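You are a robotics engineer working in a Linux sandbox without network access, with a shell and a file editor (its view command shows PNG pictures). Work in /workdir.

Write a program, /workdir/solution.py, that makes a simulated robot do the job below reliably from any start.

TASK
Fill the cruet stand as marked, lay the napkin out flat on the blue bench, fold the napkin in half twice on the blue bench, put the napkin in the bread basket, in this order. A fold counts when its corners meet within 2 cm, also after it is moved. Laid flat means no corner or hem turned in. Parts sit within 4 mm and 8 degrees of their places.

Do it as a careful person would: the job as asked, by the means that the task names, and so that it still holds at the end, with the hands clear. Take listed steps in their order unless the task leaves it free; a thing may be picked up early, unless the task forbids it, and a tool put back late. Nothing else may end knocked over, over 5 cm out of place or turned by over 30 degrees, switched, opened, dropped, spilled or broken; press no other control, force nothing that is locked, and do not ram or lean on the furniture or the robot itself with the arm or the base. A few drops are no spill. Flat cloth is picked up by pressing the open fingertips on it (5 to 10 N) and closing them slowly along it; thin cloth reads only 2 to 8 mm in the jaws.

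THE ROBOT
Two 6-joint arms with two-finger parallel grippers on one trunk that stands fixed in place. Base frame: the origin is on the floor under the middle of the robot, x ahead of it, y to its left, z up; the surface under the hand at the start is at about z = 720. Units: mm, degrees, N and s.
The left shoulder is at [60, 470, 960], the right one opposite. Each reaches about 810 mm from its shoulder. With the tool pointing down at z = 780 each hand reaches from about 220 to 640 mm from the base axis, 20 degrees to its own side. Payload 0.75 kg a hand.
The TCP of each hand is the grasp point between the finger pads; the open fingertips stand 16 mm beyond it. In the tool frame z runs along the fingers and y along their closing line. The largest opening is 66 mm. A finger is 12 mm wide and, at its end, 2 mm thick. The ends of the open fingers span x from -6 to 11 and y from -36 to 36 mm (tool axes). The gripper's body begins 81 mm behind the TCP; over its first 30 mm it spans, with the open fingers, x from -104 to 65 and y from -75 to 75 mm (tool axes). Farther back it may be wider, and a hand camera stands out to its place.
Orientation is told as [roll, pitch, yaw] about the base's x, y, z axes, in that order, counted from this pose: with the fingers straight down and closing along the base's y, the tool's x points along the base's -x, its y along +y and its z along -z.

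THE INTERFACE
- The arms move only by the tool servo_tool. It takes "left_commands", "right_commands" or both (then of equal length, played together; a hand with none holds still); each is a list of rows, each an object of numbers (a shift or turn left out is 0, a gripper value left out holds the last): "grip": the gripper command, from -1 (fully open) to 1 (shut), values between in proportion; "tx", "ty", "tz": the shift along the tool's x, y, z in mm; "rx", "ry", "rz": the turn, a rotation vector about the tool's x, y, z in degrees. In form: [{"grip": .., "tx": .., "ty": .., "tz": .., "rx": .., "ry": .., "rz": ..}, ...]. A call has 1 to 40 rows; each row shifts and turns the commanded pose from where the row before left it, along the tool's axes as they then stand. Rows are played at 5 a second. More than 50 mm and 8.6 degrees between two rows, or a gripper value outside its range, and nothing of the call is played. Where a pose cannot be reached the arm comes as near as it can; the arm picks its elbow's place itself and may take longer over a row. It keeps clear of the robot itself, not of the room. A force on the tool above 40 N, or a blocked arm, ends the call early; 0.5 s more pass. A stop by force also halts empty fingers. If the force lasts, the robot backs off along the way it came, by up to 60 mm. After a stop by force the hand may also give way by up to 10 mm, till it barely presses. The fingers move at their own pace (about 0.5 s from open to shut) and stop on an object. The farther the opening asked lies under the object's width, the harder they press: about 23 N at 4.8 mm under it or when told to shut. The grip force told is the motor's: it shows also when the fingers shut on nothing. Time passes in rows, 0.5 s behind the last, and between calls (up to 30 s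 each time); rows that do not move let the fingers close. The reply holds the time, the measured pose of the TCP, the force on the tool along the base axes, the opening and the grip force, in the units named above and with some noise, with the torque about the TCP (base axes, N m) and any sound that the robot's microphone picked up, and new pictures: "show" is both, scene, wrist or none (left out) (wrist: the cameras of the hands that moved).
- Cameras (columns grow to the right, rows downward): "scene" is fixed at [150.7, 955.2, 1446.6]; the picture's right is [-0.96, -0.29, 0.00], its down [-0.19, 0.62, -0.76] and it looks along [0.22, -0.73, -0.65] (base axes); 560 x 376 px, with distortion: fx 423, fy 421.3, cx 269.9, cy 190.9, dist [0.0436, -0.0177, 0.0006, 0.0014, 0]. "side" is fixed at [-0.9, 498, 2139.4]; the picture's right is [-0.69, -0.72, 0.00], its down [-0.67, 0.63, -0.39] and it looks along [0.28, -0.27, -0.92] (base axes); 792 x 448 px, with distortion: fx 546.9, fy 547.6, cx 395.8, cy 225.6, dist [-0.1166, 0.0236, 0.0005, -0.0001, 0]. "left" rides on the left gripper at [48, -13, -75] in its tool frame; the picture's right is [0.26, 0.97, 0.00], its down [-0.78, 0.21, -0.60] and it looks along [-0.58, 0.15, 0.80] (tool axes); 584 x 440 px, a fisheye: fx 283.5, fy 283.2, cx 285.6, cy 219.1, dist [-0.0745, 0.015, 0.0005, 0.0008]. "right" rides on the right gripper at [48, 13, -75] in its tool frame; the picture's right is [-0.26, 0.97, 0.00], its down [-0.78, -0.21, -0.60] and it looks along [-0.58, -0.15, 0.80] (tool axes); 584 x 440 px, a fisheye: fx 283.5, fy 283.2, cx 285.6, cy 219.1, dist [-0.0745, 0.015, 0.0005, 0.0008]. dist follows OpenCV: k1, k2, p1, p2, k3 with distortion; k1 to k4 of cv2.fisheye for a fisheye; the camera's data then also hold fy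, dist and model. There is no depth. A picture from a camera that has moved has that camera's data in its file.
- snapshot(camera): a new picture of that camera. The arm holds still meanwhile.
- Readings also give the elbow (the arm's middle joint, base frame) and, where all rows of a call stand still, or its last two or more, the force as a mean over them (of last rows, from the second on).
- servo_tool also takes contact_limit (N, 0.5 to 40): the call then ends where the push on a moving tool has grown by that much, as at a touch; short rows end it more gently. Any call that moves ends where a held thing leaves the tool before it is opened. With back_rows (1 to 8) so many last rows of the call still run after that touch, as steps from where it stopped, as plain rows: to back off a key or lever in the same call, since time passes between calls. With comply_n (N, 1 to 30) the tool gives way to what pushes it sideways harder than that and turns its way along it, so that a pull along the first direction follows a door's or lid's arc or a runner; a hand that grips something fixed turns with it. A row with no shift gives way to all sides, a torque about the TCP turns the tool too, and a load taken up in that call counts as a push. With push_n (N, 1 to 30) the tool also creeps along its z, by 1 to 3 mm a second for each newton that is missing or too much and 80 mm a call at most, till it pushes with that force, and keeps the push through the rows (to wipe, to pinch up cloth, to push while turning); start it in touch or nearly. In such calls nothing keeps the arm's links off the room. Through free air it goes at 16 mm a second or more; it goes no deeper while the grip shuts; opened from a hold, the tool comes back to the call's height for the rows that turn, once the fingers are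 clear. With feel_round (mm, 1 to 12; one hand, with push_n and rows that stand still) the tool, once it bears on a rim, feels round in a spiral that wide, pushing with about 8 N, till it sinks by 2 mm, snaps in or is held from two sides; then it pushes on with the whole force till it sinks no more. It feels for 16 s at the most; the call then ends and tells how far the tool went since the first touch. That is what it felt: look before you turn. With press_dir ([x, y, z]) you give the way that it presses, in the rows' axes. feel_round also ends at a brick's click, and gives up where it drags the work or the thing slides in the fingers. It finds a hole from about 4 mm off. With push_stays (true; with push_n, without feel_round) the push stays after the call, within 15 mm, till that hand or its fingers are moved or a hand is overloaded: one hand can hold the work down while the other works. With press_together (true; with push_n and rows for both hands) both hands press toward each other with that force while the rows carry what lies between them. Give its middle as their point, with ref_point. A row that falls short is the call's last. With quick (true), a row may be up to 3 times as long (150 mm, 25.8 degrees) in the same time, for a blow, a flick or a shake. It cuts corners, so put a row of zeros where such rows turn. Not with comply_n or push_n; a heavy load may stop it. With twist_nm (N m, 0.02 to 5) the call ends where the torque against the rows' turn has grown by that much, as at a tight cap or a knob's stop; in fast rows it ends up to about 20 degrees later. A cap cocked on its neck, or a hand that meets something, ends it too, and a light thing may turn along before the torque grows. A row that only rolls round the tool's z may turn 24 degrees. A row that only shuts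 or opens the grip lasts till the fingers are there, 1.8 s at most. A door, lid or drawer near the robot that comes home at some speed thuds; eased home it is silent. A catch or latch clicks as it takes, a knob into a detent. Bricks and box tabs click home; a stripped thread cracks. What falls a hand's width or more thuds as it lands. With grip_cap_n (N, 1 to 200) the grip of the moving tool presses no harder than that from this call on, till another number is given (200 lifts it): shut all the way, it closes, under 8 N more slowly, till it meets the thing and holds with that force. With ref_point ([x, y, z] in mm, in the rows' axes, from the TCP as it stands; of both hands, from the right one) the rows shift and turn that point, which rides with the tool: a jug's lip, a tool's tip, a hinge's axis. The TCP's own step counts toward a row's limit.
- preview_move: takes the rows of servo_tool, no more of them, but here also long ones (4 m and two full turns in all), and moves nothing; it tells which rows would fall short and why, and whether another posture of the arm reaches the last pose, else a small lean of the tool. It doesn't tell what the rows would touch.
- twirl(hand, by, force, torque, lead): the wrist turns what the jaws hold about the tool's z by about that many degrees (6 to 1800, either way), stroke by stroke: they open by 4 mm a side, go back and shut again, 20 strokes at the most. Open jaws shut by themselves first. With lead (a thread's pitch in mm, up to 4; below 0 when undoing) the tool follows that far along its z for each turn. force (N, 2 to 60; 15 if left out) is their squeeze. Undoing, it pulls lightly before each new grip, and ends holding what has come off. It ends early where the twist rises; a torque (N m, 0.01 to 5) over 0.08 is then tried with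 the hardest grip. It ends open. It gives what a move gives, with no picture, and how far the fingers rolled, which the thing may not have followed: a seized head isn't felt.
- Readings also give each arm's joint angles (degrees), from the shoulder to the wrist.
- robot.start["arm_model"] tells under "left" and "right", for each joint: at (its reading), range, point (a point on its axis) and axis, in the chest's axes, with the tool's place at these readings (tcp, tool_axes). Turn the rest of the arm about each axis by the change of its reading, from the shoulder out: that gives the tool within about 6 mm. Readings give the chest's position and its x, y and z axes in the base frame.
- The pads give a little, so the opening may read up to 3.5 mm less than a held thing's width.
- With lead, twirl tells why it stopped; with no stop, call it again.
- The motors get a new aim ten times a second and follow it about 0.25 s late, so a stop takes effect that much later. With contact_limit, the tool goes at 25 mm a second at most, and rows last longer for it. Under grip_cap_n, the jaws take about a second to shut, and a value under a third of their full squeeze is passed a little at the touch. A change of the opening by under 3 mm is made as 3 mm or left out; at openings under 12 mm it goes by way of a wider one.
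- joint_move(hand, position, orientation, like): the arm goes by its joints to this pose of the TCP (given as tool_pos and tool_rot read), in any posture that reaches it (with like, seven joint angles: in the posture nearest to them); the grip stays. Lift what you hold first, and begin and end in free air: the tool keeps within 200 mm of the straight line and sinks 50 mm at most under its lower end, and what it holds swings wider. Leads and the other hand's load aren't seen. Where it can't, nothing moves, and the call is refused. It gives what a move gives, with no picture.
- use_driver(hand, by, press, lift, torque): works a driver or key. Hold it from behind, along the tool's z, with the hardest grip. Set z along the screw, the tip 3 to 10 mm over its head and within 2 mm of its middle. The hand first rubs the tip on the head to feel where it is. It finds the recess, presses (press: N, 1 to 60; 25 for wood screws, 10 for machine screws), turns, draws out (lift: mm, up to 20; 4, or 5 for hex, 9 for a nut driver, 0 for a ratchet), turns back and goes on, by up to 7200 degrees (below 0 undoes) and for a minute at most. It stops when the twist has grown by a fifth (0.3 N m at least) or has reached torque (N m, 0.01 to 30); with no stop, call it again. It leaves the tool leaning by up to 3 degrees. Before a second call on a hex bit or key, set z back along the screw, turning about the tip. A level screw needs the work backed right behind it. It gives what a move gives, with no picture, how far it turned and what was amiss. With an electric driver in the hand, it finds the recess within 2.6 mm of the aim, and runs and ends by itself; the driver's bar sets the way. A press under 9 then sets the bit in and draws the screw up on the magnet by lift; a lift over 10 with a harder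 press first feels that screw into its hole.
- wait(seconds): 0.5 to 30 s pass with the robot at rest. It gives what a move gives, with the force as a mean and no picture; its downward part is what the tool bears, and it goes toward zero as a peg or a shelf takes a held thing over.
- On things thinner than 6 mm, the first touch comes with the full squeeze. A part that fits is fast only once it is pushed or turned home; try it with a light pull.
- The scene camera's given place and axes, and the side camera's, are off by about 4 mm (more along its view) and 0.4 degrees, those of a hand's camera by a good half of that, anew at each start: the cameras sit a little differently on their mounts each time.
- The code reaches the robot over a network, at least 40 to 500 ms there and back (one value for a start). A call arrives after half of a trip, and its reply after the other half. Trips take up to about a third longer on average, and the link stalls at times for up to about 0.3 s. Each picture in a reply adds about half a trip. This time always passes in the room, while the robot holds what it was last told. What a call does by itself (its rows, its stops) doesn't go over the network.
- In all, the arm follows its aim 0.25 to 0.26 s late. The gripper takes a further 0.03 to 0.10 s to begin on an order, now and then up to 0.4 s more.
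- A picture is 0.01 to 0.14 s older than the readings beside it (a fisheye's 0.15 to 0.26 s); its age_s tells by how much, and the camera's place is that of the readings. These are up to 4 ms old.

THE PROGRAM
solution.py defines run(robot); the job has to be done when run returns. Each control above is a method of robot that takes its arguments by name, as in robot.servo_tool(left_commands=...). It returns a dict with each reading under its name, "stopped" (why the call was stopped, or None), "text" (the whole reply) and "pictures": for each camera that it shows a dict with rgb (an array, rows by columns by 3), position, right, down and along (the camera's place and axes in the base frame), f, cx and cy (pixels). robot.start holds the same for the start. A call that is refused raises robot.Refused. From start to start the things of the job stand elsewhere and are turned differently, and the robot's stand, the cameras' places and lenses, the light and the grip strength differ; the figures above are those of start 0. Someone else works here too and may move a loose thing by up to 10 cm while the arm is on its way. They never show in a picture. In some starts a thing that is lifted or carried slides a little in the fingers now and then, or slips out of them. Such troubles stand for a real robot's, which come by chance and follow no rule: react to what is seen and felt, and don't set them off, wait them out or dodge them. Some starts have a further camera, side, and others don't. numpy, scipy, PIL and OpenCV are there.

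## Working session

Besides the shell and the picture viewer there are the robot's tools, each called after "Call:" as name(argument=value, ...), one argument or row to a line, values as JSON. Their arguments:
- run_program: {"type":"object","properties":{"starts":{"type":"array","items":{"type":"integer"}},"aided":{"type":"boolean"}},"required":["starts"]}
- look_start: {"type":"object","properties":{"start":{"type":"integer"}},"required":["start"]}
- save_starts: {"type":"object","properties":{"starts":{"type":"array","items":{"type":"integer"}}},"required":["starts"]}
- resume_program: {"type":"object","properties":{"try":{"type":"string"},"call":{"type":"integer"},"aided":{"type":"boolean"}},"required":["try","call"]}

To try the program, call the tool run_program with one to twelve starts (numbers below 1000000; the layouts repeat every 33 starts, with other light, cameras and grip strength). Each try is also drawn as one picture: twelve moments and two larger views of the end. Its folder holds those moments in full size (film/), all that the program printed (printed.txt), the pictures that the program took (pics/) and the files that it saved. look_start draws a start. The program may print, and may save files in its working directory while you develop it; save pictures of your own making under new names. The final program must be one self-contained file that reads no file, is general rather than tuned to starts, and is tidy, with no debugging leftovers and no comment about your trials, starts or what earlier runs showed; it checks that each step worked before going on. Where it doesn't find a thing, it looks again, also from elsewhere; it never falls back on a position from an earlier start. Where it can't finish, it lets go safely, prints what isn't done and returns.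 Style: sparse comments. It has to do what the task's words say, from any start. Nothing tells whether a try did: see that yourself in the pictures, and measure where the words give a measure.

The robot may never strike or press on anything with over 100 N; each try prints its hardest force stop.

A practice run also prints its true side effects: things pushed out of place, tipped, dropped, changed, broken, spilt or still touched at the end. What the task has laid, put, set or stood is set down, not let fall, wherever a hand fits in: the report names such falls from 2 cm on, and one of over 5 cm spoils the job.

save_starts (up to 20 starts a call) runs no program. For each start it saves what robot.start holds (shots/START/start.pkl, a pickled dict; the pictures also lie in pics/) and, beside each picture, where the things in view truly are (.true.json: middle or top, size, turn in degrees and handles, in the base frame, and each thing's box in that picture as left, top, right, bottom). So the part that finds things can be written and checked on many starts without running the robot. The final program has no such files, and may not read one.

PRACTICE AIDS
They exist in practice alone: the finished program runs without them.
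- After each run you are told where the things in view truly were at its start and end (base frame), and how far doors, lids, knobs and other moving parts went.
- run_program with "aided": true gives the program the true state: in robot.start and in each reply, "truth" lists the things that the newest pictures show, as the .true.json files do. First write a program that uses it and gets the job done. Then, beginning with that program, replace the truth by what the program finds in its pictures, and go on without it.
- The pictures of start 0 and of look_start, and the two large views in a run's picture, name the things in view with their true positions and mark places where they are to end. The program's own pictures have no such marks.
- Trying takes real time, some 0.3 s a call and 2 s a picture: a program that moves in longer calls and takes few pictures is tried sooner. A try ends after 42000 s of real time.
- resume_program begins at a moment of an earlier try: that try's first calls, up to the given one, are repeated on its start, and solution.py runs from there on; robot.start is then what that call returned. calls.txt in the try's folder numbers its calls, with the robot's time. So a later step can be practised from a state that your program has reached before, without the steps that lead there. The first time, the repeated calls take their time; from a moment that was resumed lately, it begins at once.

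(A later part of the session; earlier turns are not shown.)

View /workdir/dev/o.png

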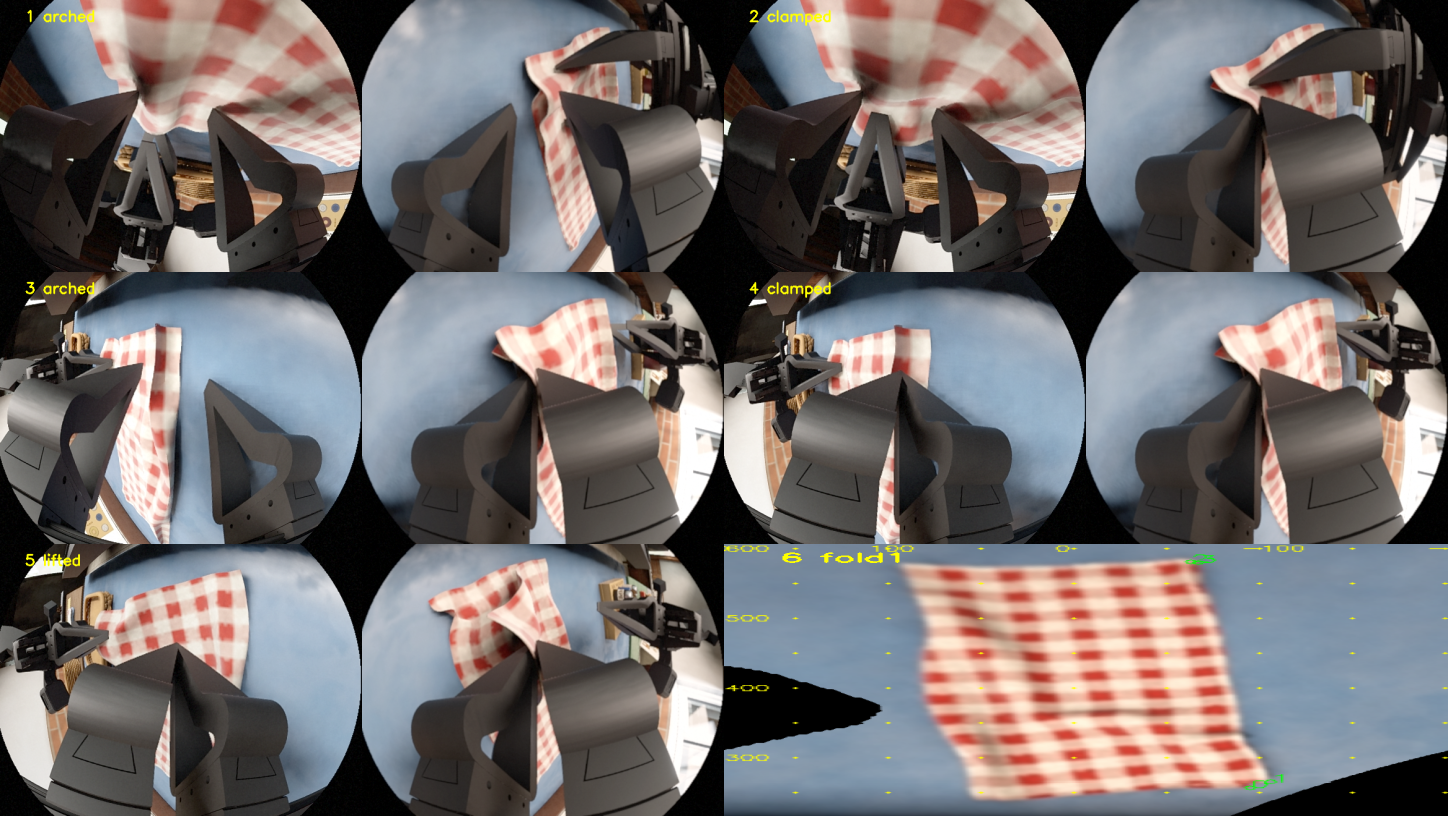

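```bash
cd /workdir/dev; python3 - <<'E'
import cv2,numpy as np
def crop(r,k,side,box):
    im=cv2.imread('/workdir/runs/%s/top%02d.png'%(r,k))[:,584*side:584*side+584]; x,y,w=box
    return cv2.resize(np.rot90(im[y:y+w,x:x+w],1 if side else -1),(480,480),interpolation=cv2.INTER_CUBIC)
ims=[crop('124_start34',1,1,(170,50,240)),crop('124_start34',2,1,(130,50,240)),crop('126_start34',1,1,(190,60,240)),crop('126_start34',2,1,(140,60,240)),crop('126_start34',3,0,(150,60,280)),crop('126_start34',4,0,(150,60,280))]
cv2.imwrite('o.png',np.vstack([np.hstack(ims[:3]),np.hstack(ims[3:])]))
E
```

```text
(no output)
```

View /workdir/dev/o.png

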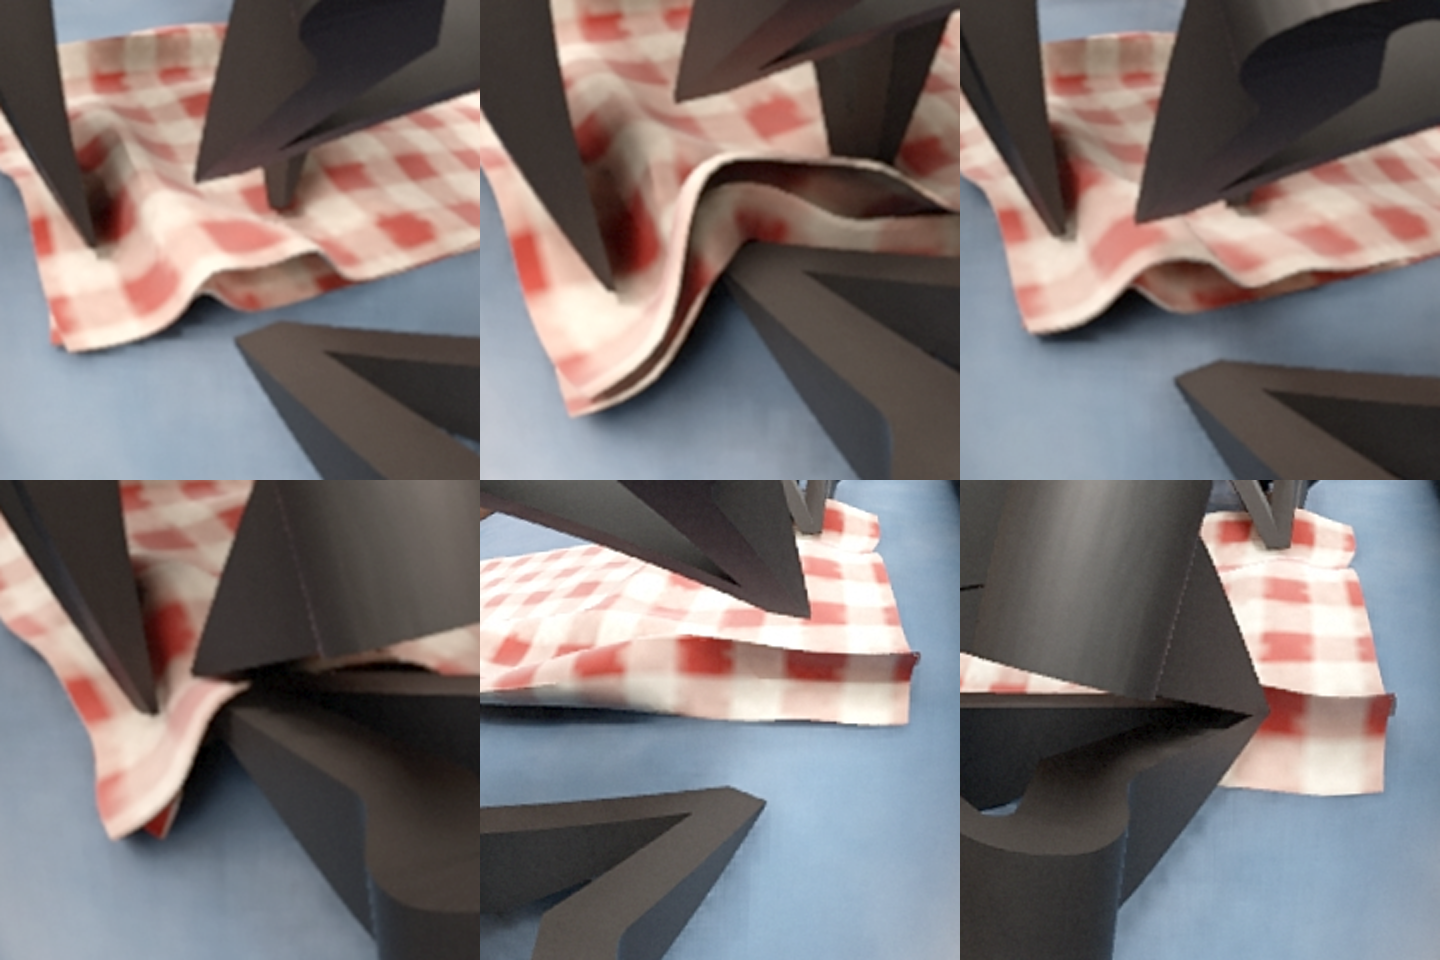

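```bash
cd /workdir; wc -l dev/parts/*.py; cat dev/parts/75_scoop.py
```

```text
   398 dev/parts/10_base.py
   253 dev/parts/20_stand.py
   172 dev/parts/30_room.py
   242 dev/parts/40_things.py
   160 dev/parts/50_survey.py
    86 dev/parts/52_mover.py
   468 dev/parts/55_fill.py
   221 dev/parts/60_napkin.py
   518 dev/parts/70_cloth.py
   198 dev/parts/75_scoop.py
   105 dev/parts/80_job.py
  2821 total


# ---------------------------------------------------------------- taking several layers by their faces

SLOPE, FLIP = 38.0, 165.0
DEEP, FROM_END = 24.0, 42.0
ARCH, GATHER = 58.0, 12.0
ENTRY = [(-14, 3), (-12, 1), (-6, 0.5), (0, 0.5), (6, 0.5), (12, 0.5), (18, 1), (DEEP, 4)]  # inward and up
OVER_RIM = [(35, 85, 45), (-25, 92, 45), (-70, 82, 45), (-110, 62, 45), (-160, 40, 48)]  # before the rim, up, slope


def sloped(arm, tip, way, slope, flip=0, width=0):
    """The pose that slopes down along a heading, rolled about its axis, with its lower fingertip at a point."""
    yaw = way + 90 * arm.side
    axes = tool_axes([arm.side * (slope - 90), 0, yaw]) @ about_z(-arm.side * flip)
    return tipped(tip + width / 2 * axes[:, 1] * np.sign(axes[2, 1]), axes, yaw + arm.side * flip)


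class Scoop:
    """An edge that a hand takes from outside; along leads from a corner along it."""

    def __init__(self, arm, corner, along, middle, skew=0, gape=40):
        self.arm, self.corner, self.along, self.gape = arm, corner, unit(along), gape
        across = toward(heading(along) + 90)
        self.inward, self.skew = across * np.sign(across @ (middle - corner)), np.tan(np.radians(skew))
        self.way = heading(self.inward - self.skew * self.along)

    def point(self, along, inside, height):
        return at_height(self.corner + along * self.along + inside * self.inward, BENCH_Z + height)

    def pose(self, along, inside, height, width=0, flip=0, slope=SLOPE):
        return sloped(self.arm, self.point(along, inside, height), self.way, slope, flip, width)

    def height(self):
        pose = self.arm.pose()
        return tip_of(pose)[2] - self.arm.width / 2 * abs(tool_axes(pose[3:])[2, 1]) - BENCH_Z


class Folder:
    def __init__(self, hands):
        self.hands, self.rig, self.survey, self.room = hands, hands.rig, hands.survey, hands.room

    def together(self, scoops, route, speed, width=None, **options):
        grips = None if width is None else {scoop.arm: grip_for(width) for scoop in scoops}
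        if self.rig.move({scoop.arm: route(scoop) for scoop in scoops}, speed, grips, **options):
            raise Mishap("the napkin could not be carried")

    def jaws(self, scoops, pose, first, last):
        """Opens or shuts the jaws while the lower finger stays."""
        widths = np.r_[np.linspace(first, last, int(abs(last - first) / 7) + 2)[1:], last]
        self.rig.play({scoop.arm: [pose(scoop, width) for width in widths] for scoop in scoops},
                      {scoop.arm: [grip_for(width) for width in widths] for scoop in scoops})

    def feel_bench(self, scoop, along):
        """Sets the lower finger down beside the cloth; returns the height at which it touches."""
        self.together([scoop], lambda s: [s.pose(along, -16, height, s.gape) for height in (20, 5)], 120, scoop.gape)
        self.rig.settle([scoop.arm], 1.5, 3)
        self.together([scoop], lambda s: [s.pose(along, -16, -4, s.gape)], 20, pressing=True)
        return scoop.height()

    def slide_in(self, scoop, along):
        """Leads the lower finger under the cloth, just clear of the bench; returns the bench's height."""
        floor = self.feel_bench(scoop, along)
        self.debug("arched", [scoop])
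        for inside, height in ENTRY:
            pose = scoop.pose(along - scoop.skew * (inside + 14) / 2, inside, floor + height, scoop.gape)
            self.together([scoop], lambda s: [pose], 40, pressing=True)
        return floor

    def clamp(self, scoop, along, height=16):
        self.together([scoop], lambda s: [s.pose(along, DEEP, height, s.gape)], 50)
        self.rig.settle([scoop.arm], 2, 2)
        self.jaws([scoop], lambda s, width: s.pose(along, DEEP, height, width), scoop.gape, 0)
        print("clamp", scoop.arm.width)
        self.debug("clamped", [scoop])

    def take_hems(self, scoop):
        """Clamps the strip's open corner, while the other hand holds the hems up in an arch."""
        rig, hands, other = self.rig, self.hands, self.rig.other(scoop.arm)
        over = lambda inside, up: sloped(other, scoop.point(FROM_END, inside, up), heading(-scoop.inward), 52, -90)
        rig.travel({scoop.arm: [scoop.pose(FROM_END, inside, up, 0, -45, 46) for inside, up in ((-70, 200), (-24, 65))],
                    other: [over(100, 180), over(45, 50)]}, 220, {scoop.arm: grip_for(scoop.gape), other: grip_for(ARCH)})
        rig.travel({other: [over(25, 14)]}, 90)
        rig.settle([other], 1.5, 3)
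        hands.work_jaws(hands.touch_down({other: over(25, 6)}, 10), {other: 1.6 * scoop.along}, ARCH - GATHER)
        place = (tip_of(other.pose())[:2] - scoop.corner) @ scoop.along
        print("place", place)
        self.clamp(scoop, place, self.slide_in(scoop, place) + 6)
        hands.unload([other])
        rig.travel({other: [over(60, 80)]}, 120)

    def take_crease(self, scoop):
        self.together([scoop], lambda s: [s.pose(FROM_END, -16, 80, 0, -45, 46)], 150, scoop.gape)
        self.slide_in(scoop, FROM_END)
        self.clamp(scoop, FROM_END - 6)

    def give_back(self, scoops, grasp):
        """Lays lifted edges down where they were."""
        self.together(scoops, lambda s: [s.pose(grasp + 4, DEEP, 22), s.pose(grasp - 2, DEEP, 9)], 60)
        self.jaws(scoops, lambda s, width: s.pose(grasp - 2, DEEP, 9, width), 0, 28)
        self.together(scoops, lambda s: [s.pose(grasp - 2, -14, 9, 28), s.pose(grasp, -25, 70, 28)], 60)

    def let_go(self, scoop, along, inside, height):
        """Lays a corner down that has been turned over, and draws the finger out from under it."""
        over = lambda inside, height, width: scoop.pose(along, inside, height, width, FLIP, SLOPE + 5)
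        self.together([scoop], lambda s: [over(inside, height, 0)], 60)
        self.rig.settle([scoop.arm], 1.5, 3)
        self.debug("laid")
        self.jaws([scoop], lambda s, width: over(inside, height, width), 0, 30)
        self.together([scoop], lambda s: [over(-14, height, 30), over(-25, 70, 30)], 60)

    def withdraw(self, scoops, flip=0):
        self.together(scoops, lambda s: [s.pose(along, -40, 200, 16, flip * share) for along, share
                                         in zip(range(70, 151, 20), np.linspace(1, 0, 5))], 200)

    def left_behind(self, scoop):
        """How much cloth still lies under a lifted corner."""
        view = self.rig.look(scoop.arm)
        points = [scoop.point(along, inside, 2) for along in range(12, 41, 2) for inside in range(10, 37, 2)]
        return np.mean(hues(sample(smooth(view, 1), view.project(points)))[1] > 0)

    def arc(self, start, end, share):
        """A pose on the way of a corner that is turned over onto another."""
        ahead, high = (1 - np.cos(np.pi * share)) / 2, np.sin(np.pi * share)
        grasp, level = (FROM_END - 6, 15) if start.arm.side > 0 else (FROM_END, 30)
        first, last = start.point(grasp, DEEP, 16), end.point(grasp + 6, 20, 30)
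        return sloped(start.arm, first + ahead * (last - first) + 92 * high * UP,
                      start.way + share * wrap(end.way - start.way), SLOPE + 5 * share - level * high, FLIP * share)

    def fold_over(self, napkin):
        """Turns the near end of the strip over onto its far end; tells whether it got hold of both layers."""
        rig = self.rig
        far_left, near_left, near_right, far_right = napkin.upright
        sides = (rig.left, near_left, far_left, 18, 40), (rig.right, near_right, far_right, 5, 28)
        ends = {Scoop(arm, near, far - near, napkin.middle, *how): Scoop(arm, far, near - far, napkin.middle, *how)
                for arm, near, far, *how in sides}
        creased, open_ = ends
        self.take_hems(open_)
        self.take_crease(creased)
        self.together(ends, lambda s: [s.pose(FROM_END + 28, DEEP, 68)], 70)
        under = [self.left_behind(scoop) for scoop in ends]
        print("under", under)
        self.debug("lifted", ends)
        if max(under) > 0.03 or min(arm.width for arm in rig.arms) < 0.6:
            self.give_back(ends, FROM_END)
            self.withdraw(ends)
            return False
        self.together(ends, lambda s: [self.arc(s, ends[s], share) for share in np.linspace(0.25, 1, 10)], 110)
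        rig.settle(rig.arms, 2, 2)
        self.debug("over", ends.values())
        self.let_go(ends[creased], FROM_END - 3, 19, 22)
        self.let_go(ends[open_], FROM_END + 3, 22, 12)
        self.withdraw(list(ends.values()), FLIP)
        return True

    def turn_stack(self, napkin):
        """Slides the stack under the open fingertips till its crease, which lies near, faces the basket."""
        hands, arm, basket = self.hands, self.rig.right, self.room.basket
        _, left, right, _ = napkin.upright
        inward = heading(left - right) - 90
        holds = [hold for _, hold in hands.holds(arm, napkin.middle, inward - 45, 66, tilts=2)]
        hold = min(holds, key=lambda hold: abs(hold.yaw - 45) - abs(hold.pitch))
        spin, shift = wrap(basket[2] + 90 - inward), basket[:2] + 355 * toward(basket[2] + 90) - hold.point
        route = np.array([hold.pose(hold.point + share * shift, 2, share * spin, (1 - share) * hold.pitch)
                          for share in np.linspace(0, 1, 7)])
        hands.approach({arm: raised(route[0], 18)}, 66)
        self.rig.settle([arm], 2, 2)
        pressed = hands.touch_down({arm: route[0]}, 6)[arm] - route[0]
        self.rig.move({arm: route[1:] + pressed}, 40, pressing=True)
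        hands.lift_off([arm])

    def stow(self, napkin):
        """Draws the stack by its crease over the rim into the basket; tells whether it got hold of it."""
        arm, basket = self.rig.right, self.room.basket
        _, _, near, far = napkin.upright
        crease, middle = Scoop(arm, near, far - near, napkin.middle), norm(far - near) / 2
        self.together([crease], lambda s: [s.pose(middle, -14, 200, s.gape)], 200, crease.gape)
        self.slide_in(crease, middle)
        self.clamp(crease, middle)
        if arm.width < 1.7:
            self.give_back([crease], middle)
            return False
        rim = Scoop(arm, basket[:2] + BASKET_HALF * toward(basket[2] + 90), toward(basket[2]), napkin.middle)
        route = [crease.pose(middle, DEEP, 45)] + [rim.pose(0, *step[:2], slope=step[2]) for step in OVER_RIM]
        self.together([rim], lambda s: route + [s.pose(0, -186, 24, slope=58)], 70)
        self.debug("laid")  # dev
        self.jaws([rim], lambda s, width: s.pose(0, -186, 22, width, slope=62), 0, 18)
        self.together([rim], lambda s: [s.pose(0, *step, 18, slope=72) for step in ((-200, 28), (-210, 45), (-210, 100))], 50)
        return True

    def see_stowed(self):
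        arm, basket = self.rig.right, self.room.basket
        views = [self.survey.see(arm, viewpoint(arm, at_height(basket, BASKET_FLOOR), basket[2], 5, 330))]
        napkin = Napkin(views, self.room, BASKET_FLOOR + 6)
        if napkin.area < 0.08 * SIDE ** 2:
            return self.hands.see()
        self.hands.debug("stowed", napkin)
        return napkin
```

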